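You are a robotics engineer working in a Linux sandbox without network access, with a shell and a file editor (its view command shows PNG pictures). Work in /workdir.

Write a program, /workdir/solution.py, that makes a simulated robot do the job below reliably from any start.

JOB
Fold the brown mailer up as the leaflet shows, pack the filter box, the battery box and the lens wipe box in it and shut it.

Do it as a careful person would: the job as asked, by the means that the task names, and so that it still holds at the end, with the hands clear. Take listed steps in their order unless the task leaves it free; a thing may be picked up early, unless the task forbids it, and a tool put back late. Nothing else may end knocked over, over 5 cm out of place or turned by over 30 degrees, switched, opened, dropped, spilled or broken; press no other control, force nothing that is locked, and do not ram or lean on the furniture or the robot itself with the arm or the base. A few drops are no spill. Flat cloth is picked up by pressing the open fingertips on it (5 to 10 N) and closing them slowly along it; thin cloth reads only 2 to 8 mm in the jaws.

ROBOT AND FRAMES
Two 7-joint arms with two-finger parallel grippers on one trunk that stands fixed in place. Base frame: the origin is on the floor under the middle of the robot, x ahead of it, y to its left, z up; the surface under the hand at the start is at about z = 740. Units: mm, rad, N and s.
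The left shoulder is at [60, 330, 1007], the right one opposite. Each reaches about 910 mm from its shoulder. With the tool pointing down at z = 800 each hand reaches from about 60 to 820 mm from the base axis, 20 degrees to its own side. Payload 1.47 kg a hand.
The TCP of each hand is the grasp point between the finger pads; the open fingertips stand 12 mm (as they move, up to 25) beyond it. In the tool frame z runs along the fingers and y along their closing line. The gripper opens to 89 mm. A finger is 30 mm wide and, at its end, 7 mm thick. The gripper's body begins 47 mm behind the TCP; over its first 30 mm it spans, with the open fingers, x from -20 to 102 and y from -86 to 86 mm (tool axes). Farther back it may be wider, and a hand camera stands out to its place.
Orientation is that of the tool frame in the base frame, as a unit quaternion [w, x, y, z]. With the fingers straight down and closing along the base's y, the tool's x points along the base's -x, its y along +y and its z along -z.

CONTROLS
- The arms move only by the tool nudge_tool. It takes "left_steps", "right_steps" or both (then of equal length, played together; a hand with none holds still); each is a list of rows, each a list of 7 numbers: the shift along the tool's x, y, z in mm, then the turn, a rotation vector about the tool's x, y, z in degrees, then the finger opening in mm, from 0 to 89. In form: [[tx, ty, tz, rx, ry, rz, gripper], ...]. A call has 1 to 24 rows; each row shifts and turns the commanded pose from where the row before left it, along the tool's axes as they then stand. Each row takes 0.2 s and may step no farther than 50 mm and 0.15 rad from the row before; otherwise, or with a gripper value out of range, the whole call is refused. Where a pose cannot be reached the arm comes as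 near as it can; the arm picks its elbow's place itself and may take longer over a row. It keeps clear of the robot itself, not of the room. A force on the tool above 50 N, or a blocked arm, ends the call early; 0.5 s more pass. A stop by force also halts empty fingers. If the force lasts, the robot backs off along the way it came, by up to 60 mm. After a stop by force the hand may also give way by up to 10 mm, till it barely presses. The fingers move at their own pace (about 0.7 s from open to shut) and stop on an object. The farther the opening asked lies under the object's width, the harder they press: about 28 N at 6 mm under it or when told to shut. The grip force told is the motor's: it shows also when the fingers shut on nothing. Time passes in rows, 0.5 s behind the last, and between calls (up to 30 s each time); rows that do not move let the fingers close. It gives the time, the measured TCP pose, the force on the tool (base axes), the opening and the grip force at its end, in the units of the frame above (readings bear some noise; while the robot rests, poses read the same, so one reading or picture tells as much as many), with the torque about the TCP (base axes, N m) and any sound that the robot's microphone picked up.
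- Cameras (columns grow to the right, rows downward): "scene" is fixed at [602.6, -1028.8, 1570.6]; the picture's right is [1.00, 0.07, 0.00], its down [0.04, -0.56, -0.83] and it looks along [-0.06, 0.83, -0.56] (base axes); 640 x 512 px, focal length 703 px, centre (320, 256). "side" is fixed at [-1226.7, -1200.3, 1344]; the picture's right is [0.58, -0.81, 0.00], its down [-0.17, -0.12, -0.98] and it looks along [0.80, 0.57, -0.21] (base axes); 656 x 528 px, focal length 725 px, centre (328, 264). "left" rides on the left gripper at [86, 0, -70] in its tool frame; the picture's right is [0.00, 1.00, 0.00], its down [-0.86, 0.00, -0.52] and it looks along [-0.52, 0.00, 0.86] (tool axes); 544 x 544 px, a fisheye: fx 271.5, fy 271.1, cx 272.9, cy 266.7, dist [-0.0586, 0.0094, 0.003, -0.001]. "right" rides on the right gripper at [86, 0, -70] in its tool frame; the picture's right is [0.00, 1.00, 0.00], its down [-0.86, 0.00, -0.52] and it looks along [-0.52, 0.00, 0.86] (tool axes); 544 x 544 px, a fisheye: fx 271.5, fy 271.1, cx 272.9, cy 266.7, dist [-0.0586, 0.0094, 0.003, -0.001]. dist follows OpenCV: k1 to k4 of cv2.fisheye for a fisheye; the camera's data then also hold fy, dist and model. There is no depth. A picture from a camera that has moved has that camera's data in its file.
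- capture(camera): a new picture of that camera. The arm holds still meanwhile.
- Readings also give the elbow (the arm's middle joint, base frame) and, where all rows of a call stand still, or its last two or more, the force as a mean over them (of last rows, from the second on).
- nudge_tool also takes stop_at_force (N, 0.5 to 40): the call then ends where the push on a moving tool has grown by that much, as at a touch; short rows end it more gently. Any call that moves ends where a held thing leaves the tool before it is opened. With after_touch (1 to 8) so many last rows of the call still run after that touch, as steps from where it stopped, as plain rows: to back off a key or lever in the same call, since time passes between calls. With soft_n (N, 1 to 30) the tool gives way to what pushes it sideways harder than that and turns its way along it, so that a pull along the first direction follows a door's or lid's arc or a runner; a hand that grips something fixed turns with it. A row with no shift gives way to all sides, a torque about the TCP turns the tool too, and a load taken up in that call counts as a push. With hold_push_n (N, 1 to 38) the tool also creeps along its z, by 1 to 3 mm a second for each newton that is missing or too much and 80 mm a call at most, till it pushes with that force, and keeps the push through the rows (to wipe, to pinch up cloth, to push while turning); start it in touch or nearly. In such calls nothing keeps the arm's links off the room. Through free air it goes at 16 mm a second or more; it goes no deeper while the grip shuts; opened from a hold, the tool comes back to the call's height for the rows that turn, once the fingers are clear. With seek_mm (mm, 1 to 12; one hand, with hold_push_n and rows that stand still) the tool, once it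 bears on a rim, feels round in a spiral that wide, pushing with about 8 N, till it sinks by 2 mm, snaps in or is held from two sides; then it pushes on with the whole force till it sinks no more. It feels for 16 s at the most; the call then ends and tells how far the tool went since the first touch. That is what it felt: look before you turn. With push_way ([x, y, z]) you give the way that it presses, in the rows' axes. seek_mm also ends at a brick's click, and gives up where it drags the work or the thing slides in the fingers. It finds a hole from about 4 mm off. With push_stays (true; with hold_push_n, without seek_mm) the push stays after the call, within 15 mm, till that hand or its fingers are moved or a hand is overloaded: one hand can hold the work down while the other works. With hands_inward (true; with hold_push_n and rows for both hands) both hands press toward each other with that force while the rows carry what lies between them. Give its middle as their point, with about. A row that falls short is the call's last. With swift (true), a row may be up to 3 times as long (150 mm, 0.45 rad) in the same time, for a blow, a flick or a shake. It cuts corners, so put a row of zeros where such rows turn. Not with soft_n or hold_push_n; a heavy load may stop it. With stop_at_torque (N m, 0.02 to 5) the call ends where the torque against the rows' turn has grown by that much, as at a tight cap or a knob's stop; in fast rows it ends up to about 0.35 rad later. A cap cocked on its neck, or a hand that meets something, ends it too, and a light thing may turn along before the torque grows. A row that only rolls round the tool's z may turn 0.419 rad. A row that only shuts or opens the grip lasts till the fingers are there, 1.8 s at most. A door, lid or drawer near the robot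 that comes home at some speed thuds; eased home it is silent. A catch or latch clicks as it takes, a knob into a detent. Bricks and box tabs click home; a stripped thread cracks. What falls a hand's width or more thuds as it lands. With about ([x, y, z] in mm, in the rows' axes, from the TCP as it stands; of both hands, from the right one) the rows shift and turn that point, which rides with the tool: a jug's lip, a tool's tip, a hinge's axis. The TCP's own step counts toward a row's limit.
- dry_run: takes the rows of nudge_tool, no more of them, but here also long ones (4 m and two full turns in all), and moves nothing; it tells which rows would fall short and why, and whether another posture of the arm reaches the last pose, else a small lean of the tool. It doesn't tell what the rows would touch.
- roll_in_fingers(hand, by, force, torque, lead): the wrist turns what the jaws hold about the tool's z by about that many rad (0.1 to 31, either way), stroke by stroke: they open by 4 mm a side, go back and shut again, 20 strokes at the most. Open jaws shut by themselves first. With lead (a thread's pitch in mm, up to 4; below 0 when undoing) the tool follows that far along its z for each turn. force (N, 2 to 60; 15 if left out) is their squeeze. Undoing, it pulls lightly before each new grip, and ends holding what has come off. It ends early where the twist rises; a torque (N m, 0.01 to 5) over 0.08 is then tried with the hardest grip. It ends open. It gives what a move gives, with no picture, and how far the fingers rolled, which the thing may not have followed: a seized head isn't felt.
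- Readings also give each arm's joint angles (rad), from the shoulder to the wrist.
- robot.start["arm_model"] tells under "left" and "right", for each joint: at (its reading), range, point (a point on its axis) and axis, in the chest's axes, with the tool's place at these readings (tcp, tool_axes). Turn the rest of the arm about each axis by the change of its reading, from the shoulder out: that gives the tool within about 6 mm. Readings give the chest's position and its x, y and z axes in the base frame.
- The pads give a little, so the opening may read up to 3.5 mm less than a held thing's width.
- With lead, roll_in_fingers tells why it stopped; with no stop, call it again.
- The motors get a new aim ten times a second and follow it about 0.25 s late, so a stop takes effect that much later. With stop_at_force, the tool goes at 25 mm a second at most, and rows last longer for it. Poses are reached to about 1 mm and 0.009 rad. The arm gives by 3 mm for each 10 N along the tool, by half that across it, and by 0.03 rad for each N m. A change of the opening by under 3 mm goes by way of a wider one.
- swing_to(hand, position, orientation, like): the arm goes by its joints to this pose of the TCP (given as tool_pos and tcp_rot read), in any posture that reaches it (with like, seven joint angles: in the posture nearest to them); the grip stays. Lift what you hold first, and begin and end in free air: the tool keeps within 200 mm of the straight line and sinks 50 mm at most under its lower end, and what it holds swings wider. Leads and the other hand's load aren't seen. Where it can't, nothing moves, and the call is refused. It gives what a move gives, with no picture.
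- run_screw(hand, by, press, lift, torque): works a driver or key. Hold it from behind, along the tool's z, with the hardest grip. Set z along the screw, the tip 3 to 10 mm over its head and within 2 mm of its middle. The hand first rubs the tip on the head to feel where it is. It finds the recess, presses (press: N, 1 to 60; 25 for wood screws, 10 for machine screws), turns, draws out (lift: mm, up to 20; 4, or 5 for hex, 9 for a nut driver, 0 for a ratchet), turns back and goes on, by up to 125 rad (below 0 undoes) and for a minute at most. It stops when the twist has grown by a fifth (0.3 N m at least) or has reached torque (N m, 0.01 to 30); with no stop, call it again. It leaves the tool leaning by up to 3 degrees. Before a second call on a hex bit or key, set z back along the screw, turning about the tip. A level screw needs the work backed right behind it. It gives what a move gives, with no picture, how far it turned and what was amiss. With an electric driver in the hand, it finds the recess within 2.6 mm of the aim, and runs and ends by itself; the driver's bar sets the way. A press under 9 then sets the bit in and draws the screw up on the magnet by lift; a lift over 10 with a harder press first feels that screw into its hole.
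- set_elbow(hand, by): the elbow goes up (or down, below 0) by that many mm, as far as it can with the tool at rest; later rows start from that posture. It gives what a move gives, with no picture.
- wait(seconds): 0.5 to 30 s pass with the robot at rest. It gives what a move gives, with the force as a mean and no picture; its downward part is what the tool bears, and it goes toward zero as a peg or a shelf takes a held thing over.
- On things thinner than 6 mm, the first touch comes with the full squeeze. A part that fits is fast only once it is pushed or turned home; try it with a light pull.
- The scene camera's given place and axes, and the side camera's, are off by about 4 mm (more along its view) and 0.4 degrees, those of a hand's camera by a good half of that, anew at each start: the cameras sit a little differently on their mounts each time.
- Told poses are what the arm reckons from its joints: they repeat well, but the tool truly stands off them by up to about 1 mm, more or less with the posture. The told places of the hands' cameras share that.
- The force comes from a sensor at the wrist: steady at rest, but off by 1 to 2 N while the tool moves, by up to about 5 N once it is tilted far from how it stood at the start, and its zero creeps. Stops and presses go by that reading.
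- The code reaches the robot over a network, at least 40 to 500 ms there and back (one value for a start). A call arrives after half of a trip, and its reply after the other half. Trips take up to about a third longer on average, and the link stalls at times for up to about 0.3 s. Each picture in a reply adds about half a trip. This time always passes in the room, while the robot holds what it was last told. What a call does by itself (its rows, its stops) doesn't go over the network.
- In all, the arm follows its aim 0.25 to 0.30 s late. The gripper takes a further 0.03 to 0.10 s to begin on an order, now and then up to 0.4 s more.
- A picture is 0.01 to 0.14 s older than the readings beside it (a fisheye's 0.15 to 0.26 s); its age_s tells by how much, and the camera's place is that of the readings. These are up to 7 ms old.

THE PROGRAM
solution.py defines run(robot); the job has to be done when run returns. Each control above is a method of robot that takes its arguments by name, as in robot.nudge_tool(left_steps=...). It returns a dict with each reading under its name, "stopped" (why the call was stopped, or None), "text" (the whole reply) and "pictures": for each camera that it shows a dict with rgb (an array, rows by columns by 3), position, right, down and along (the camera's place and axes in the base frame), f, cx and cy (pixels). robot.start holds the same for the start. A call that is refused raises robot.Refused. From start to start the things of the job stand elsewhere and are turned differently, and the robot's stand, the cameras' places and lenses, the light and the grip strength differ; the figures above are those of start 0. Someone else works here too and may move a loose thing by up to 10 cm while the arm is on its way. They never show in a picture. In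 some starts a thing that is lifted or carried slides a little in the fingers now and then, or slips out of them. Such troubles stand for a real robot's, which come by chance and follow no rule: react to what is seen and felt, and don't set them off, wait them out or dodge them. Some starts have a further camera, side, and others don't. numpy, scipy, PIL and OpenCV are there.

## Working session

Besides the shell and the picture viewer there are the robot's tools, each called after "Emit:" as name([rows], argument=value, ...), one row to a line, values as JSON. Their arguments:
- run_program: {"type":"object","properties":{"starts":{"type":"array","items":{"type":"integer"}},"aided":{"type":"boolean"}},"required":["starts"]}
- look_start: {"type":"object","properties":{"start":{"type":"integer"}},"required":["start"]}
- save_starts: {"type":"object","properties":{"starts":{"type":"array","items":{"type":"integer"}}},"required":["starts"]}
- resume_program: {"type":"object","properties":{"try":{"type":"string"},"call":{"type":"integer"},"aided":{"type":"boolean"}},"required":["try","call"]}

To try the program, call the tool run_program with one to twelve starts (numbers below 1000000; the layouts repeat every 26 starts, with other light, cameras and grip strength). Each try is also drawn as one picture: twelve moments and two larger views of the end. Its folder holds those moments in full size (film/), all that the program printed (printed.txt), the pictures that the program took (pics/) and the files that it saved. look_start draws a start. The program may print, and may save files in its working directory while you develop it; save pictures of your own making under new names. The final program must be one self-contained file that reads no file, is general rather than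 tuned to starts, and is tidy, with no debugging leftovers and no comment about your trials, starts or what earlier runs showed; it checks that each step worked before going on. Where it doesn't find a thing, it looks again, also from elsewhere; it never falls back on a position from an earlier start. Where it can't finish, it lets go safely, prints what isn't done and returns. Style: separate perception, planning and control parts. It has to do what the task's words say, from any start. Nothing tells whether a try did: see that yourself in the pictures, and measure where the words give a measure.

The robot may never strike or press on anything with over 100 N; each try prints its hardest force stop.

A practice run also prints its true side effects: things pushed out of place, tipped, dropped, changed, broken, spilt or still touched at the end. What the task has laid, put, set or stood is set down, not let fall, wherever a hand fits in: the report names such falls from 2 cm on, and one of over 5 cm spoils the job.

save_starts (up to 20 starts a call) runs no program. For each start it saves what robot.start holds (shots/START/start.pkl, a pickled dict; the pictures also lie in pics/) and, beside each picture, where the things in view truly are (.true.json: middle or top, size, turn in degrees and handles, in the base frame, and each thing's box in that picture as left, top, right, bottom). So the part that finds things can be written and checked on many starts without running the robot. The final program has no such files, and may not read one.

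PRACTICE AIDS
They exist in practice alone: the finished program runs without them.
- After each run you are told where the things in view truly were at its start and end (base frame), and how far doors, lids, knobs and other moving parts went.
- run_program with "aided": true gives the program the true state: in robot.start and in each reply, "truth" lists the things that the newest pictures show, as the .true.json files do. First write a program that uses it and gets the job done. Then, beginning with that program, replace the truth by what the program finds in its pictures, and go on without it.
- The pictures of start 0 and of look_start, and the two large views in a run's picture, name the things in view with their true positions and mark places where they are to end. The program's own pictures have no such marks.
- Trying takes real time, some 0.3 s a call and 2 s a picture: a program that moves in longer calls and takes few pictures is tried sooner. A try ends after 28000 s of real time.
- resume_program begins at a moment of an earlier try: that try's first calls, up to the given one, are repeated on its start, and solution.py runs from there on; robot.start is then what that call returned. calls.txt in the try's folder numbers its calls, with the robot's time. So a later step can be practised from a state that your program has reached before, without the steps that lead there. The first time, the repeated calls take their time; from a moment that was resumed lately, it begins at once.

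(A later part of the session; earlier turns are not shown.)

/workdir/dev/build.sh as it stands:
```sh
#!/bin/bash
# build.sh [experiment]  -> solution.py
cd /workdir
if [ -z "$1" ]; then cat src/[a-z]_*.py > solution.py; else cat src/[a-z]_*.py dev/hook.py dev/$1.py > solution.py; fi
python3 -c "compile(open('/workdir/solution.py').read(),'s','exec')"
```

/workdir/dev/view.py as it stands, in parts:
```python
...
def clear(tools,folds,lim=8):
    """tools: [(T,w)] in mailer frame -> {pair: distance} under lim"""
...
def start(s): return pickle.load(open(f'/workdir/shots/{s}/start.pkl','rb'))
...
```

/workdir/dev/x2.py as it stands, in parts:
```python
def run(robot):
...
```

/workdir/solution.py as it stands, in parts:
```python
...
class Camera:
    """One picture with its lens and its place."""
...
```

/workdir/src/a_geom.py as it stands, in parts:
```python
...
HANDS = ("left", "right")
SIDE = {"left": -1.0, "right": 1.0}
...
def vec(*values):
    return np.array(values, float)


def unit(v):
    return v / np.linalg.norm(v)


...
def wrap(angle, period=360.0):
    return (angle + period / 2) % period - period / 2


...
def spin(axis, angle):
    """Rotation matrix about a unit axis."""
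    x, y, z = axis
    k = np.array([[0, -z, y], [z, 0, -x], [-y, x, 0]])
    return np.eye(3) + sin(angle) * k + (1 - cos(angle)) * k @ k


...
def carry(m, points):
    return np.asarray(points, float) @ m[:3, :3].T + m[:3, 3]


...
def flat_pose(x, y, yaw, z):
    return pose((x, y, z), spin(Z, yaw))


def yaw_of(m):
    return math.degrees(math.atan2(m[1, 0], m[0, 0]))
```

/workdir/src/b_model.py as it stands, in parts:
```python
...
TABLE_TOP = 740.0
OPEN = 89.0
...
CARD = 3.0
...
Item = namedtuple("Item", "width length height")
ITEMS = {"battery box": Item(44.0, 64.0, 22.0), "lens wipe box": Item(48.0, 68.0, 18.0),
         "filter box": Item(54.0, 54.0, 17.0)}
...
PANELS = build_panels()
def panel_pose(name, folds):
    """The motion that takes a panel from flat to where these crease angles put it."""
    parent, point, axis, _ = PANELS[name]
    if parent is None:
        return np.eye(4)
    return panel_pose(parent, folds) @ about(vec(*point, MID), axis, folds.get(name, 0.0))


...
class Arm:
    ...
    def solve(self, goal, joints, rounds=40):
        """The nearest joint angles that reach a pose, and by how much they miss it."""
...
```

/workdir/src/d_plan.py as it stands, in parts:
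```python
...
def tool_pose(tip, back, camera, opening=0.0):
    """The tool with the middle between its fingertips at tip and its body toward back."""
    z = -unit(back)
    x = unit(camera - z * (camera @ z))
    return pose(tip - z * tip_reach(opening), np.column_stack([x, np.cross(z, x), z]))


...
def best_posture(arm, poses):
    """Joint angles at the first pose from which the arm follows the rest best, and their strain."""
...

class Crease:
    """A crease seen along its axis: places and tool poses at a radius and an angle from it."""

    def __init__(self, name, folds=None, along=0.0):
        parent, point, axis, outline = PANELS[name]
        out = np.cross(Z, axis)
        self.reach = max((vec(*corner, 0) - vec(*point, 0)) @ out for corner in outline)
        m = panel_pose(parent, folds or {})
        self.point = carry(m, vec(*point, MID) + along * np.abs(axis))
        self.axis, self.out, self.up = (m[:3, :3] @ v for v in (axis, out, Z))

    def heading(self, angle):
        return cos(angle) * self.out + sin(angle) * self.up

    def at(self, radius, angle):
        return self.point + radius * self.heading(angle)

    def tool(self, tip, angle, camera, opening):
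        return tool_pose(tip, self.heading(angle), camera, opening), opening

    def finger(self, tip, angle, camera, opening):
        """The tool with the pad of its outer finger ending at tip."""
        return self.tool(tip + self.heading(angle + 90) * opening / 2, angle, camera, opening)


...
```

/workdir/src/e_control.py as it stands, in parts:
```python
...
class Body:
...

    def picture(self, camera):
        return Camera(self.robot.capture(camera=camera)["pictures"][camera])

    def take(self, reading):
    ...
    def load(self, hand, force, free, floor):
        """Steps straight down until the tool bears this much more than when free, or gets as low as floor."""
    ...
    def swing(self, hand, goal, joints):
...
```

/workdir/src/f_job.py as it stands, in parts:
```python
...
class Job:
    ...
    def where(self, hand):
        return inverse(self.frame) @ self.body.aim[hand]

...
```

View /workdir/pics/a.png

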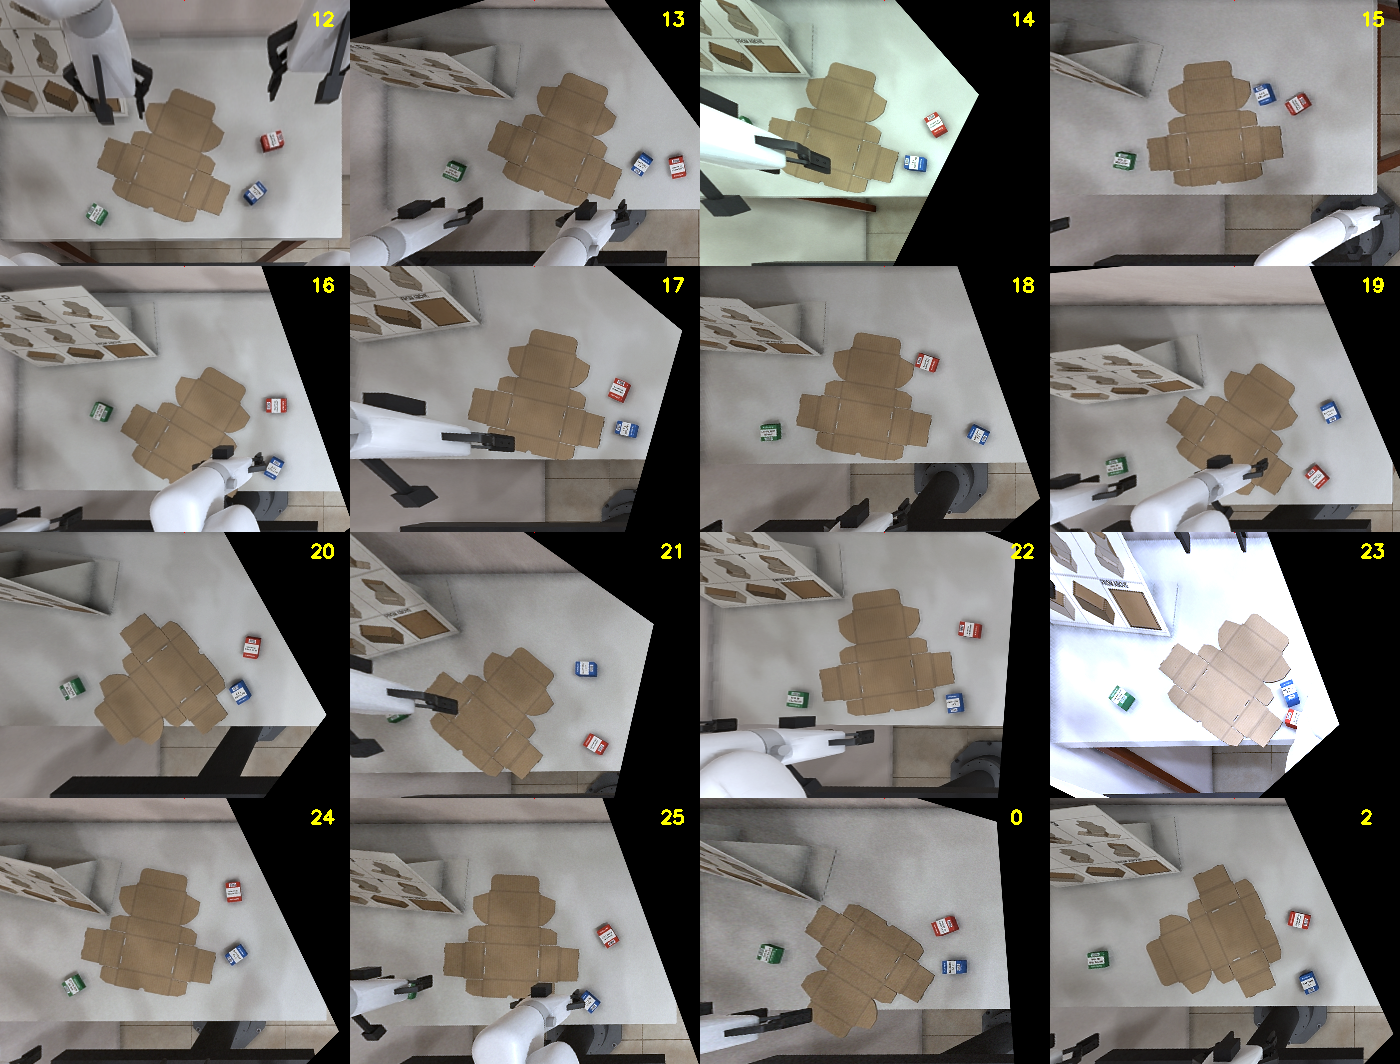

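```bash
cd /workdir; cat > src/c_see.py <<'E'
# ---------------------------------------------------------------------------
# Perception
# ---------------------------------------------------------------------------

MAILER = "mailer"
# Weights of red, green and blue that bring a thing out against the table.
TINTS = {MAILER: (1.0, 0.0, -1.0), "lens wipe box": (1.0, -1.0, 0.0),
         "battery box": (-1.0, 0.0, 1.0), "filter box": (-1.0, 1.0, 0.0)}
CAMERA_PLAY = vec(2.5, 2.5, 4.0, 0.25, 0.25, 0.25)
GRAIN = 4.0


class Area(namedtuple("Area", "x0 x1 y0 y1")):
    """A level rectangle; its maps have a row for each x and a column for each y."""

    def points(self, z=TABLE_TOP, step=GRAIN):
        x, y = np.meshgrid(np.arange(self.x0, self.x1, step), np.arange(self.y0, self.y1, step), indexing="ij")
        return np.dstack([x, y, np.full(x.shape, z)])

    def drawn(self, outlines):
        """A map that is 1 inside these polygons."""
        image = np.zeros(self.points().shape[:2], np.float32)
        for outline in outlines:
            cells = (np.asarray(outline)[:, 1::-1] - (self.y0, self.x0)) / GRAIN
            cv2.fillPoly(image, [np.round(16 * cells).astype(np.int32)], 1.0, shift=4)
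        return image


TABLE = Area(120.0, 1080.0, -720.0, 720.0)


class Lens:
    """Where a hand camera stands and how it draws."""

    def __init__(self, picture):
        self.place = np.array(picture["position"], float)
        self.axes = np.array([picture["right"], picture["down"], picture["along"]], float)
        self.focal = vec(picture["f"], picture.get("fy", picture["f"]))
        self.centre = vec(picture["cx"], picture["cy"])
        self.bend = [*picture["dist"][::-1], 1.0] if picture.get("model") == "fisheye" else None

    def project(self, points, error):
        """Pixels of points, for a camera that sits askew by error (a shift in mm, a turn in degrees)."""
        seen = (points - self.place) @ self.axes.T
        seen = seen + error[:3] + np.cross(np.radians(error[3:]), seen)
        off_axis = np.hypot(seen[..., 0], seen[..., 1]) + 1e-9
        angle = np.minimum(np.arctan2(off_axis, seen[..., 2]), 1.5)
        radius = np.tan(angle) if self.bend is None else angle * np.polyval(self.bend, angle ** 2)
        return self.centre + self.focal * seen[..., :2] * (radius / off_axis)[..., None]


def sample(image, pixels):
    pixels = np.asarray(pixels, np.float32)
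    return cv2.remap(image, pixels[..., 0], pixels[..., 1], cv2.INTER_LINEAR)


class View:
    """A picture from a hand with open fingers, its colours given as multiples of the table's."""

    def __init__(self, picture, error):
        self.lens, self.error = Lens(picture), error
        rgb = np.asarray(picture["rgb"], np.float32) + 2.0
        across, down = np.moveaxis((np.dstack(np.indices(rgb.shape[:2])[::-1]) - self.lens.centre) / self.lens.focal, 2, 0)
        fingers = (down > 0.14) & (np.abs(across) > 0.27) | (down > 0.5)
        self.clear = ((np.hypot(across, down) < 1.02) & ~fingers).astype(np.float32)
        spots = self.project(Area(450, 900, -450, 450).points(step=10))
        colours = sample(rgb, spots)[sample(self.clear, spots) > 0.99]
        colours = colours[colours[:, 1] >= np.percentile(colours[:, 1], 60)]
        self.rgb = rgb / np.median(colours, axis=0)

    def project(self, points):
        return self.lens.project(points, self.error)

    def tint(self, thing):
        return cv2.GaussianBlur(self.rgb @ np.float32(TINTS[thing]), (0, 0), 0.7)

    def mask(self, thing):
        """The pixels that have a thing's colour."""
        rgb = cv2.GaussianBlur(self.rgb, (0, 0), 0.9)
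        red, green, blue = np.moveaxis(np.log(rgb), 2, 0)
        found = {MAILER: (red - blue > 0.25) & (green - blue > 0.4 * (red - blue)) & (red > green),
                 "lens wipe box": (red - green > 0.45) & (green - blue < 0.3 * (red - blue)),
                 "battery box": (blue - red > 0.4) & (blue > green),
                 "filter box": (green - red > 0.25) & (green > blue)}[thing]
        return (found & (rgb.max(axis=2) > 0.2)).astype(np.float32)


def top_view(views, layer, z=TABLE_TOP):
    """A layer of the views laid on a level plane, and where any of them sees that plane."""
    points, total, weight = TABLE.points(z), 0.0, 0.0
    for view in views:
        pixels = view.project(points)
        nearness = (300 / np.linalg.norm(points - view.lens.place, axis=2)) ** 6 * (sample(view.clear, pixels) > 0.99)
        total, weight = total + nearness * sample(layer(view), pixels), weight + nearness
    return (total / (weight + 1e-12)).astype(np.float32), weight > 0


class Prism:
    """A flat part: its faces, and points along its edges with the ways that those run."""

    def __init__(self, outline, height, spacing):
        def line(a, b):
            return np.linspace(a, b, max(2, round(np.linalg.norm(b - a) / spacing) + 1))
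        corners = [vec(*corner, 0) for corner in outline]
        low = [line(a, b) for a, b in zip(corners, corners[1:] + corners[:1])]
        high = [edge + height * Z for edge in low]
        posts = [line(corner, corner + height * Z) for corner in corners] if height > spacing else []
        self.faces = [np.vstack(low), np.vstack(high)] + [np.vstack([a, b[::-1]]) for a, b in zip(low, high)]
        self.points = np.vstack([(edge[1:] + edge[:-1]) / 2 for edge in low + high + posts])
        self.ways = np.vstack([[unit(edge[1] - edge[0])] * (len(edge) - 1) for edge in low + high + posts])


PANEL_PRISMS = {name: Prism(panel[3], CARD, 6.0) for name, panel in PANELS.items()}


def rectangle(width, length):
    return [(-width / 2, -length / 2), (width / 2, -length / 2), (width / 2, length / 2), (-width / 2, length / 2)]


def mailer_parts(frame, folds):
    return [(prism, frame @ panel_pose(name, folds)) for name, prism in PANEL_PRISMS.items()]


def silhouette(view, parts, zoom=1):
    image = np.zeros(zoom * np.array(view.clear.shape), np.float32)
    for prism, place in parts:
        pixels = (view.project(carry(place, np.vstack(prism.faces))) + 0.5) * zoom - 0.5
        for face in np.split(np.round(16 * pixels).astype(np.int32), np.cumsum([len(f) for f in prism.faces[:-1]])):
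            cv2.fillPoly(image, [face], 1.0, shift=4)
    return image


Edges = namedtuple("Edges", "part point normal found sought")


def find_edges(view, tint, parts, reach):
    """Looks across the parts' outline, this many pixels either way, for where their tint ends."""
    zoom = 3
    cover = silhouette(view, parts, zoom)
    part = np.concatenate([[i] * len(prism.points) for i, (prism, _) in enumerate(parts)])
    point = np.vstack([prism.points for prism, _ in parts])
    pixels = view.project(np.vstack([carry(place, prism.points) for prism, place in parts]))
    along = view.project(np.vstack([carry(place, prism.points + prism.ways) for prism, place in parts])) - pixels
    along /= np.linalg.norm(along, axis=1, keepdims=True) + 1e-9
    normal = along[:, ::-1] * (1, -1)

    def across(offsets):
        return pixels[:, None] + normal[:, None] * np.asarray(offsets)[:, None]

    def covered(offsets):
        return sample(cover, (across(offsets) + 0.5) * zoom - 0.5)
    normal *= np.where(covered([1.5]) > covered([-1.5]), -1.0, 1.0)
    offsets = np.arange(-reach - 2.5, reach + 2.6, 0.5)
    outline = (covered([0.6, 2, 4]).max(axis=1) < 0.5) & (covered([-1.5, -3]).min(axis=1) > 0.5)
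    outline &= sample(view.clear, across(offsets[[0, -1]])).min(axis=1) > 0.99
    profile = sum(sample(tint, across(offsets) + k * along[:, None]) for k in (-1.5, 0, 1.5)) / 3
    fall = profile[:, :-4] - profile[:, 4:]
    best = 3 + np.argmax(fall[:, 3:-3], axis=1)
    near = np.maximum(np.take_along_axis(fall, best[:, None] + np.arange(-3, 4), axis=1), 1e-6) ** 2
    offset = offsets[best + 2] + 0.5 * (near @ np.arange(-3, 4)) / near.sum(axis=1)
    inside, outside = np.take_along_axis(profile, best[:, None] + (-2, 6), axis=1).T
    good = outline & (inside - outside > 0.06) & (outside < 0.55 * inside)
    return Edges(part[good], point[good], normal[good], (pixels + normal * offset[:, None])[good], int(outline.sum()))


Fit = namedtuple("Fit", "values share count")


def fit_outline(views, thing, build, guess, spread, reaches=(12, 6, 3, 3), calibrate=False):
    """Adjusts the values that build(values) makes a thing's parts of, until its outline meets the pictures.

    With calibrate, the errors of the views' cameras are adjusted as well. The share tells how much of the
    outline was then found in its place."""
    errors = list({id(view.error): view.error for view in views}.values()) if calibrate else []
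    prior = np.concatenate([guess, [0.0], *[np.zeros(6)] * len(errors)])
    spreads = np.concatenate([spread, [0.5], *[CAMERA_PLAY] * len(errors)])
    state = np.concatenate([guess, [0.0], *errors])
    tints, count = [view.tint(thing) for view in views], len(guess)

    def misses(state, found):
        for k, error in enumerate(errors):
            error[:] = state[count + 1 + 6 * k:][:6]
        places = np.array([place for _, place in build(state[:count])])
        gaps = []
        for view, edges in zip(views, found):
            points = np.einsum("nij,nj->ni", places[edges.part, :3, :3], edges.point) + places[edges.part, :3, 3]
            gaps.append(np.sum((view.project(points) - edges.found) * edges.normal, axis=1) + state[count])
        return np.concatenate(gaps)
    for reach in reaches:
        parts = build(state[:count])
        found = [find_edges(view, tint, parts, reach) for view, tint in zip(views, tints)]
        for _ in range(4):
            gaps = misses(state, found)
            slopes = np.column_stack([(misses(state + 0.01 * k, found) - gaps) / 0.01 for k in np.eye(len(state))])
            trust = 1 / (1 + (gaps / (0.25 * reach)) ** 2)
            state = state - np.linalg.solve(slopes.T @ (trust[:, None] * slopes) + np.diag(spreads ** -2.0),
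                                            slopes.T @ (trust * gaps) + (state - prior) / spreads ** 2)
    met = int(np.sum(np.abs(misses(state, found)) < 1.5))
    return Fit(state[:count], met / max(1, sum(edges.sought for edges in found)), met)


def on_table(x, y, yaw):
    return flat_pose(x, y, yaw, TABLE_TOP)


def fit_mailer(views, frame, folds, loose=(), **options):
    """The mailer's frame and folds near the given ones, and the fit. Only the loose creases are measured."""
    def read(values):
        return on_table(*values[:3]), {**folds, **dict(zip(loose, values[3:]))}
    guess = [*frame[:2, 3], yaw_of(frame), *(folds.get(name, 0.0) for name in loose)]
    fit = fit_outline(views, MAILER, lambda values: mailer_parts(*read(values)), guess,
                      [30, 30, 15] + [8] * len(loose), **options)
    return (*read(fit.values), fit)


def best_match(evidence, outlines, radius, turns):
    """The place and turn at which these outlines cover the most evidence."""
    patch, best = Area(-radius, radius + 1, -radius, radius + 1), (-math.inf,)
    rim = np.ones((7, 7), np.uint8)
    for turn in turns:
        inside = patch.drawn([np.asarray(outline) @ spin(Z, turn)[:2, :2].T for outline in outlines])
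        score = cv2.filter2D(evidence, -1, 2 * inside - cv2.dilate(inside, rim), borderType=cv2.BORDER_CONSTANT)
        row, column = np.unravel_index(np.argmax(score), score.shape)
        best = max(best, (float(score[row, column]), TABLE.x0 + GRAIN * row, TABLE.y0 + GRAIN * column, turn))
    return on_table(*best[1:])


def find_blank(views, calibrate=False):
    """The frame of the flat blank, or None."""
    brown, seen = top_view(views, lambda view: view.mask(MAILER))
    guess = best_match((2 * brown - 1) * seen, [panel[3] for panel in PANELS.values()], 328, range(0, 360, 4))
    frame, _, fit = fit_mailer(views, guess, {}, reaches=(12, 8, 4, 3, 3), calibrate=calibrate)
    return frame if fit.share > 0.5 and fit.count > 100 else None


Lying = namedtuple("Lying", "frame size")


def find_item(views, name, floor=TABLE_TOP, within=None):
    """How an item lies on a level at that height, or None."""
    size = ITEMS[name]
    colour, _ = top_view(views, lambda view: view.mask(name), floor + 0.7 * size.height)
    if within is not None:
        colour = colour * TABLE.drawn([within])
    if cv2.boxFilter(colour, -1, (17, 17), normalize=False).max() * GRAIN ** 2 < 350:
        return None
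    best = None
    for size in (size, Item(size.height, size.length, size.width), Item(size.height, size.width, size.length)):
        outline = rectangle(size.width, size.length)
        prism = Prism(outline, size.height, 3.0)
        guess = best_match(colour, [outline], 56, range(0, 180, 6))
        for turn in (0, 90) if size.width != size.length else (0,):
            fit = fit_outline(views, name, lambda values: [(prism, flat_pose(*values, floor))],
                              [*guess[:2, 3], yaw_of(guess) + turn], [30, 30, 30], reaches=(8, 5, 3, 2))
            if best is None or fit.share > best[0]:
                best = fit.share, Lying(flat_pose(*fit.values, floor), size)
        if best[0] > 0.7:
            break
    return best if best[0] > 0.3 else None
E
cat > /tmp/c2.py <<'E'
exec(open('/workdir/dev/view.py').read())
import json,time,sys
np.set_printoptions(precision=1)
def truth(s):
    t={}
    for c in ('scene','left','right'):
        for x in json.load(open(f'/workdir/shots/{s}/pics/000_{c}.true.json'))['things']: t.setdefault(x['name'],x)
    return t
for s in eval(sys.argv[1]):
    S=start(s); t=truth(s); t0=time.time()
    V=[View(S['pictures'][h],np.zeros(6)) for h in HANDS]
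    F=find_blank(V,calibrate=True); m=t['brown mailer']; o=[]
    if F is None: o.append('NONE')
    else: o.append('%5.1f %5.1f %5.1f'%(*(F[:2,3]-m['centre'][:2]),wrap(yaw_of(F)-m['yaw']))+' sh%.2f'%fit_mailer(V,F,{},reaches=(3,))[2].share)
    t1=time.time()
    for n in ITEMS:
        r=find_item(V,n)
        if r is None: o.append('none'); continue
        f=r[1].frame; o.append('%5.1f %5.1f %5.1f sh%.2f h%d'%(*(f[:2,3]-t[n]['centre'][:2]),wrap(yaw_of(f)-t[n]['yaw'],90 if n[0]=='f' else 180),r[0],r[1].size.height))
    print(s,*o,'%.1f %.1fs'%(t1-t0,time.time()-t1),sep=' | ',flush=True)
E
python3 /tmp/c2.py "range(0,13)" > /tmp/f1.txt 2>&1 & python3 /tmp/c2.py "range(13,26)" > /tmp/f2.txt 2>&1; wait; cat /tmp/f1.txt /tmp/f2.txt
```

```text
0 |  -1.5  -0.5  -0.4 sh0.98 |  -0.9  -2.0  -0.6 sh0.87 h22 |  -1.9  -1.9  -0.7 sh0.92 h18 |  -1.1  -0.1  -0.5 sh0.83 h17 | 0.9 0.7s
1 |   1.0  -2.7  -0.1 sh0.99 |   0.2  -4.2  -0.1 sh0.86 h22 |  -0.5  -2.6  -0.0 sh0.85 h18 |   2.3  -2.1  -0.2 sh0.84 h17 | 0.9 0.7s
2 |   1.7  -1.8  -0.2 sh1.00 |   2.8  -1.9   0.1 sh0.83 h22 |   3.1  -1.5  -0.5 sh0.91 h18 |   1.6  -1.8  -0.4 sh0.96 h17 | 0.9 0.7s
3 |  -0.2  -1.6   0.1 sh0.97 |   0.8  -1.7   0.5 sh0.87 h22 |   1.0  -2.2  -0.4 sh0.85 h18 |  -1.8  -1.6   0.4 sh0.91 h17 | 0.9 0.7s
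4 |   1.2  -1.6  -0.0 sh0.92 |   3.2  -2.7   6.9 sh0.77 h22 |   0.4  -0.6  -0.1 sh0.91 h18 |   1.7  -0.9  -0.2 sh0.91 h17 | 0.9 0.7s
5 |  -0.0  -2.0  -0.5 sh1.00 |   1.3  -2.3   1.5 sh0.84 h22 | -22.5  -1.0  16.9 sh0.46 h48 |   0.7  -1.7   0.1 sh0.91 h17 | 0.9 1.0s
6 |   0.1  -1.6  -0.0 sh0.98 |   1.4  -2.2   0.1 sh0.81 h22 |   1.5  -2.3   0.4 sh0.96 h18 |   1.3  -0.8   0.4 sh0.92 h17 | 0.8 0.6s
7 |   1.9  -1.5  -0.1 sh0.98 |   4.7  -2.4  -0.1 sh0.94 h22 |   2.9  -2.4  -0.3 sh0.92 h18 |   0.5  -0.7   0.4 sh0.79 h17 | 0.8 0.6s
8 |   1.8  -0.1   0.0 sh0.99 |   1.5  -1.0  -0.5 sh0.81 h22 |  -3.0  -5.4 -17.2 sh0.44 h18 |  -3.3 -17.4   1.5 sh0.58 h54 | 0.8 1.2s
9 |   1.1  -0.5  -0.0 sh0.99 |   0.9   0.5  -0.1 sh0.85 h22 |   2.1  -0.3  -0.3 sh0.84 h18 |   0.9   0.9   0.2 sh0.82 h17 | 0.8 0.6s
10 |   1.4  -2.1  -0.1 sh1.00 |   2.2  -3.5  -1.1 sh0.86 h22 | -27.1  -4.2 -82.1 sh0.57 h68 |   1.8  -1.3   0.4 sh0.79 h17 | 0.8 0.9s
11 |   0.1   0.7   0.0 sh0.93 |  -3.9  -2.3 -15.0 sh0.52 h22 | -38.7  27.9   0.6 sh0.36 h18 |   2.5   0.6  -1.2 sh0.88 h17 | 0.8 1.3s
12 |  -2.5   0.8   0.4 sh1.00 |  -1.9   0.0  -0.0 sh0.92 h22 |  -1.6  -1.8  -0.6 sh0.89 h18 |  -3.6   1.5  -0.6 sh0.88 h17 | 0.8 0.6s
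13 |   0.9  -1.5  -0.1 sh0.98 |   0.7  -2.3  -0.1 sh0.84 h22 |   0.7  -2.7   0.5 sh0.95 h18 |   0.7  -1.2  -1.1 sh0.93 h17 | 0.9 0.6s
14 |   1.0  -0.0   0.3 sh1.00 |   0.8  -0.2   0.0 sh0.92 h22 |   1.9  -0.2  -0.4 sh0.91 h18 |   0.8   0.5   0.5 sh0.96 h17 | 0.9 0.7s
15 |  -0.1   0.5  -0.4 sh1.00 | none | none |   2.7   0.4   0.1 sh0.87 h17 | 0.9 0.3s
16 |  -2.5  -2.3  -0.1 sh0.99 |  -1.4  -2.5   0.0 sh0.85 h22 |  -1.3  -1.5   0.6 sh0.95 h18 |  -8.5 -19.2   2.1 sh0.58 h54 | 0.9 1.1s
17 |   1.2  -1.8   0.4 sh0.99 |   1.3  -1.7  -0.2 sh0.93 h22 | -20.7   7.6 -89.4 sh0.59 h68 |   2.3  -1.4   0.4 sh0.85 h17 | 0.9 1.1s
18 |  -0.7   0.4   0.3 sh0.99 |  -1.0  -0.5   0.4 sh0.92 h22 |  -0.3   0.4   0.1 sh0.91 h18 |  -0.7  -0.1  -0.1 sh0.89 h17 | 0.9 0.7s
19 |   2.2  -0.4  -0.1 sh0.98 |   3.4  -2.9   1.8 sh0.88 h22 |   0.8  -0.3  -0.3 sh0.68 h18 |   2.8  -0.3   0.2 sh0.92 h17 | 0.8 1.0s
20 |  -0.2  -1.6  -0.3 sh0.94 |   1.4  -2.2   0.6 sh0.86 h22 |   1.4  -1.6   0.2 sh0.84 h18 |  -1.2  -1.1   0.5 sh0.88 h17 | 0.8 0.6s
21 |   0.4  -2.1   0.4 sh1.00 |   0.8  -6.1  -1.2 sh0.93 h22 |  -0.6  -4.6  -0.5 sh0.81 h18 |   0.8  -2.2  -0.2 sh0.86 h17 | 0.8 0.6s
22 |   1.3  -2.6   0.3 sh1.00 |   2.2  -2.0   0.0 sh0.83 h22 |   1.1  -2.3   0.2 sh0.93 h18 |   2.9  -3.1   0.7 sh0.91 h17 | 0.8 0.6s
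23 |  -0.6  -1.5  -0.5 sh0.99 |   1.6  -3.0   0.4 sh0.80 h22 |  -0.6  -1.9  -0.1 sh0.74 h18 |  -1.2  -1.1   0.0 sh0.84 h17 | 0.7 0.6s
24 |  -0.6  -2.0  -0.2 sh1.00 |  -0.1  -2.8   1.0 sh0.89 h22 |   0.7  -2.3  -0.3 sh0.85 h18 |  -0.9  -1.6   0.5 sh0.92 h17 | 0.8 0.6s
25 |   0.5  -0.1   0.2 sh0.98 |   1.1  -0.2   0.1 sh0.84 h22 |   1.2  -0.0  -0.1 sh0.93 h18 |  -5.5 -17.4  -0.5 sh0.52 h54 | 0.8 0.9s
```

```bash
cd /workdir
python3 - <<'E'
import re
p='/workdir/src/c_see.py'; s=open(p).read()
s=s.replace('''            if best is None or fit.share > best[0]:
                best = fit.share, Lying(flat_pose(*fit.values, floor), size)
        if best[0] > 0.7:
            break
    return best if best[0] > 0.3 else None
''','''            if best is None or fit.share > best.share:
                best = Lying(flat_pose(*fit.values, floor), size, fit.share)
        if best.share > 0.7:
            break
    return best if best.share > 0.6 else None


Room = namedtuple("Room", "edge bare leaflet")


def distances(mask):
    """How far each cell of a map is from the nearest one that is set."""
    return GRAIN * cv2.distanceTransform((mask < 0.5).astype(np.uint8), cv2.DIST_L2, 5)


def find_room(views, blank):
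    """The table's front edge, and maps of how deep in bare table and how far from the leaflet a place is."""
    (red, seen), (green, _), (blue, _) = (top_view(views, lambda view: np.log(view.rgb[..., k].copy())) for k in range(3))
    colour = cv2.GaussianBlur(np.dstack([green, 3 * (red - blue), 3 * (red - green)]), (0, 0), 1.0)
    x, y, _ = np.moveaxis(TABLE.points(), 2, 0)
    card = TABLE.drawn([carry(blank, prism.faces[0]) for prism in PANEL_PRISMS.values()])
    usable = (distances(card) > 16) & (distances(~seen) > 12) & (y > -450) & (y < 300)
    change = np.linalg.norm(np.roll(colour, 1, axis=0) - np.roll(colour, -1, axis=0), axis=2)
    line = vec(*(np.median(row[use]) if use.sum() > 40 else 0.0 for row, use in zip(change, usable)))
    last = np.flatnonzero((line > 0.1) & (x[:, 0] < 560))
    if not len(last):
        return None
    first = max(0, last[-1] - 4)
    edge = float(x[first + np.argmax(line[first:last[-1] + 1]), 0])
    things = sum(top_view(views, lambda view: view.mask(name))[0] for name in ITEMS)
    plain = (np.abs(colour[..., 1:]).max(axis=2) < 0.4) & (green > -0.8) & seen
    bare = (plain | (distances(card) < 16) | (distances(things) < 20)) & (x > edge) & (y < 420)
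    brown = top_view(views, lambda view: view.mask(MAILER))[0] * ((distances(card) > 12) & (x > edge + 300) & (y > -150))
    drawings = cv2.morphologyEx((brown > 0.5).astype(np.uint8), cv2.MORPH_OPEN, np.ones((3, 3), np.uint8)) > 0
    leaflet = np.zeros_like(card)
    if drawings.any():
        spots = np.column_stack([x[drawings], y[drawings]])
        leaflet = TABLE.drawn([cv2.convexHull(np.float32(np.vstack([spots, spots + (400, 0), spots + (0, 400)])))[:, 0]])
    leaflet = np.minimum(distances(leaflet), 1000.0) - 30.0
    return Room(edge, distances(~bare | (leaflet < 0)), leaflet)
''').replace('"Lying", "frame size"','"Lying", "frame size share"')
s=s.replace('''    def drawn(self''','''    def look_up(self, image, points):
        cells = np.round((points[..., :2] - (self.x0, self.y0)) / GRAIN).astype(int)
        cells = np.clip(cells, 0, np.array(image.shape) - 1)
        return image[cells[..., 0], cells[..., 1]]

    def drawn(self''')
open(p,'w').write(s)

p='/workdir/src/d_plan.py'; s=open(p).read()
s=s.replace('''class Crease:''','''def lookout(x, y, camera, height=300.0):
    """The tool upright over the table, its camera on that side of it and so looking the other way."""
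    return tool_pose(vec(x, y, TABLE_TOP + height), Z, camera, OPEN)


# The blank is slid between two shut fingertips that stand in opposite inside corners of its outline.
CAGES = [(vec(side * 159.5, 77.5, 0), vec(-side * 159.5, -77.5, 0)) for side in (1, -1)]
CAGES += [(vec(side * 95.0, 252.0, 0), vec(-side * 159.5, -77.5, 0)) for side in (1, -1)]
BLANK = np.vstack([prism.faces[0][::3] for prism in PANEL_PRISMS.values()])
# What the hands need beside the blank while they fold it.
ELBOW_ROOM = np.vstack([Area(150, 331, -130, 131).points(0, 20).reshape(-1, 3),
                        Area(-290, -189, -60, 61).points(0, 20).reshape(-1, 3)])
ITEM_RADIUS = 42.0
REACH = 700.0


def spread_out(places, points):
    """Points of the blank, for each of its places (x, y, yaw)."""
    turns = np.exp(1j * np.radians(places[:, 2:]))
    flat = (points[:, 0] + 1j * points[:, 1]) * turns + places[:, :1] + 1j * places[:, 1:2]
    return np.dstack([flat.real, flat.imag])


def place_of(frame):
    return vec(*frame[:2, 3], yaw_of(frame))


def nearest(points, item):
    return np.linalg.norm(points - item.frame[:2, 3], axis=-1).min() - ITEM_RADIUS


def work_place(room, items):
    """Where to fold the blank: square before the robot, on the table and clear of the leaflet."""
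    def cost(place):
        crowded = max(0.0, 25 - TABLE.look_up(room.leaflet, spread_out(place[None], BLANK)).min())
        needed = spread_out(place[None], np.vstack([BLANK, ELBOW_ROOM]))
        return (20 * crowded + abs(place[0] - 500) + abs(place[1] + 20)
                + 25 * sum(nearest(needed, item) < 15 for item in items.values()))
    closest = max(465.0, room.edge + 108)
    return min((vec(x, y, -90) for x in np.arange(closest, max(closest, 530) + 1, 10) for y in range(-120, 11, 10)), key=cost)


def cage_works(room, shoulders, places, cage):
    """At which of the blank's places both hands can stand in these corners."""
    tips = spread_out(places, np.array(cage))
    tips = np.take_along_axis(tips, np.argsort(-tips[:, :, 1:], axis=1), axis=1)
    span = tips[:, 0] - tips[:, 1]
    return ((np.abs(span[:, 0]) < 2.1 * span[:, 1]) & (tips[..., 0].min(axis=1) > room.edge + 12)
            & (np.linalg.norm(tips - shoulders, axis=2).max(axis=1) < REACH)
            & (TABLE.look_up(room.leaflet, tips).min(axis=1) > 45))


def between(stops):
    """Places of the blank at short steps through these ones."""
    places = [stops[0][None]]
    for begin, end in zip(stops, stops[1:]):
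        count = math.ceil(max(np.linalg.norm((end - begin)[:2]) / 15, abs(end - begin)[2] / 4))
        places.append(np.linspace(begin, end, count + 1)[1:])
    return np.vstack(places)


def slide_route(room, shoulders, begin, goal, items):
    """The blank's places on its way to the goal."""
    turn = wrap(goal[2] - begin[2])
    first = spread_out(begin[None], BLANK)[0]
    margin = min(15.0, TABLE.look_up(room.leaflet, first).min() - 3)

    def cost(places):
        swept = spread_out(places, BLANK)
        middle = spread_out(places, vec(0, 45, 0)[None])[:, 0]
        faults = (max(0.0, margin - TABLE.look_up(room.leaflet, swept).min())
                  + max(0.0, swept[..., 1].max() - max(410.0, first[:, 1].max()))
                  + max(0.0, min(220.0, first[:, 0].min()) - swept[..., 0].min())
                  + max(0.0, room.edge + 50 - middle[:, 0].min())
                  + 10 * np.sum(~np.any([cage_works(room, shoulders, places, cage) for cage in CAGES], axis=0)))
        return 20 * faults + len(places) + 15 * sum(nearest(swept, item) < 12 for item in items.values())
    end = vec(*goal[:2], begin[2] + turn)
    routes = [between([begin, end])]
    for x in np.arange(room.edge + 80, 661, 20):
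        for y in range(-220, 161, 30):
            routes += [between([begin, vec(x, y, begin[2] + early * turn), vec(x, y, end[2] - early * turn), end])
                       for early in (0.0, 0.5)]
    return min(routes, key=cost)


def first_stretch(room, shoulders, route):
    """The corners by which the blank gets farthest along its route, and that part of the route."""
    lengths = [int(np.argmin(np.r_[cage_works(room, shoulders, route, cage), False])) for cage in CAGES]
    best = int(np.argmax(lengths))
    return CAGES[best], route[:lengths[best]]


def caging_path(corner, camera, route, height):
    """A shut finger closes in on a corner of the blank, goes along with it and leaves it."""
    def at(place, play):
        return on_table(*place) @ tool_pose(corner + np.sign(corner) * play + height * Z, Z, camera), 0.0
    return [at(route[0], 10.0)] + [at(place, 1.5) for place in route] + [at(route[-1], 8.0)]


def needed_space(route):
    return np.vstack([spread_out(route, np.vstack([BLANK, *(1.1 * np.array(cage) for cage in CAGES[:2])])).reshape(-1, 2),
                      spread_out(route[-1:], ELBOW_ROOM)[0]])


def spare_place(room, shoulder, needed, item, others):
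    """A place for an item that is in the way, or None."""
    taken = np.zeros(room.bare.shape, np.float32)
    taken[tuple(np.clip(np.round((needed - (TABLE.x0, TABLE.y0)) / GRAIN).astype(int), 0, np.array(taken.shape) - 1).T)] = 1
    points = TABLE.points()[..., :2]
    reach = np.linalg.norm(points - shoulder, axis=2)
    cost = (np.linalg.norm(points - item.frame[:2, 3], axis=2) + 10 * np.maximum(0, ITEM_RADIUS + 40 - distances(taken))
            + 10 * np.maximum(0, 90 - room.leaflet))
    good = (distances(taken) > ITEM_RADIUS + 22) & (room.bare > 45) & (reach > 260) & (reach < REACH - 10)
    for other in others:
        good &= np.linalg.norm(points - other.frame[:2, 3], axis=2) > 105
    return points[good][np.argmin(cost[good])] if good.any() else None


class Crease:''')
open(p,'w').write(s)

p='/workdir/src/e_control.py'; s=open(p).read()
s=s.replace('''    def picture(self, camera):
        return Camera(self.robot.capture(camera=camera)["pictures"][camera])
''','''    def picture(self, hand):
        return self.robot.capture(camera=hand)["pictures"][hand]
''')
open(p,'w').write(s)
E
cat > dev/x3.py <<'E'
def run(robot):
    import pickle
    job=Job(robot); b=job.body; out=[]
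    for y,side in ((220,-1),(120,1)):
        goals={h:lookout(520,-SIDE[h]*y,-SIDE[h]*side*Y) for h in HANDS}
        for h in HANDS+HANDS:
            if h in goals:
                try: b.swing(h,goals[h],best_posture(b.arms[h],[goals[h]])[0]); del goals[h]
                except robot.Refused as e: print(h,'refused',e)
        for h in HANDS: out.append((h,b.picture(h)))
    print(b.reading['time'])
    pickle.dump(out,open('survey.pkl','wb'))
E
dev/build.sh x3; python3 - <<'E'
exec(open('/workdir/dev/view.py').read())
np.set_printoptions(precision=2)
for y,side in ((220,-1),(120,1),(380,-1)):
    for h in HANDS: print(h,y,best_posture(ARM[h],[lookout(520,-SIDE[h]*y,-SIDE[h]*side*Y)]))
E
```

```text
left 220 (array([ 0.02, -0.02,  0.21,  1.82,  0.  ,  1.34, -1.34]), np.float64(0.07331429123222834))
right 220 (array([ 0.27, -0.02, -0.04,  1.82, -0.  ,  1.34, -1.34]), np.float64(0.009957534427501653))
left 120 (array([ 0.56,  0.09, -0.14,  1.69,  0.01,  1.36,  1.99]), np.float64(0.03003156750342056))
right 120 (array([ 0.43,  0.09, -0.  ,  1.69,  0.  ,  1.36,  2.  ]), np.float64(0.0009812372979171023))
left 380 (array([ 0.02, -0.06, -0.12,  1.86, -0.01,  1.34, -1.67]), np.float64(0.029147959208087534))
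right 380 (array([-0.09, -0.06, -0.02,  1.86, -0.  ,  1.34, -1.68]), np.float64(0.005870328072333744))
```

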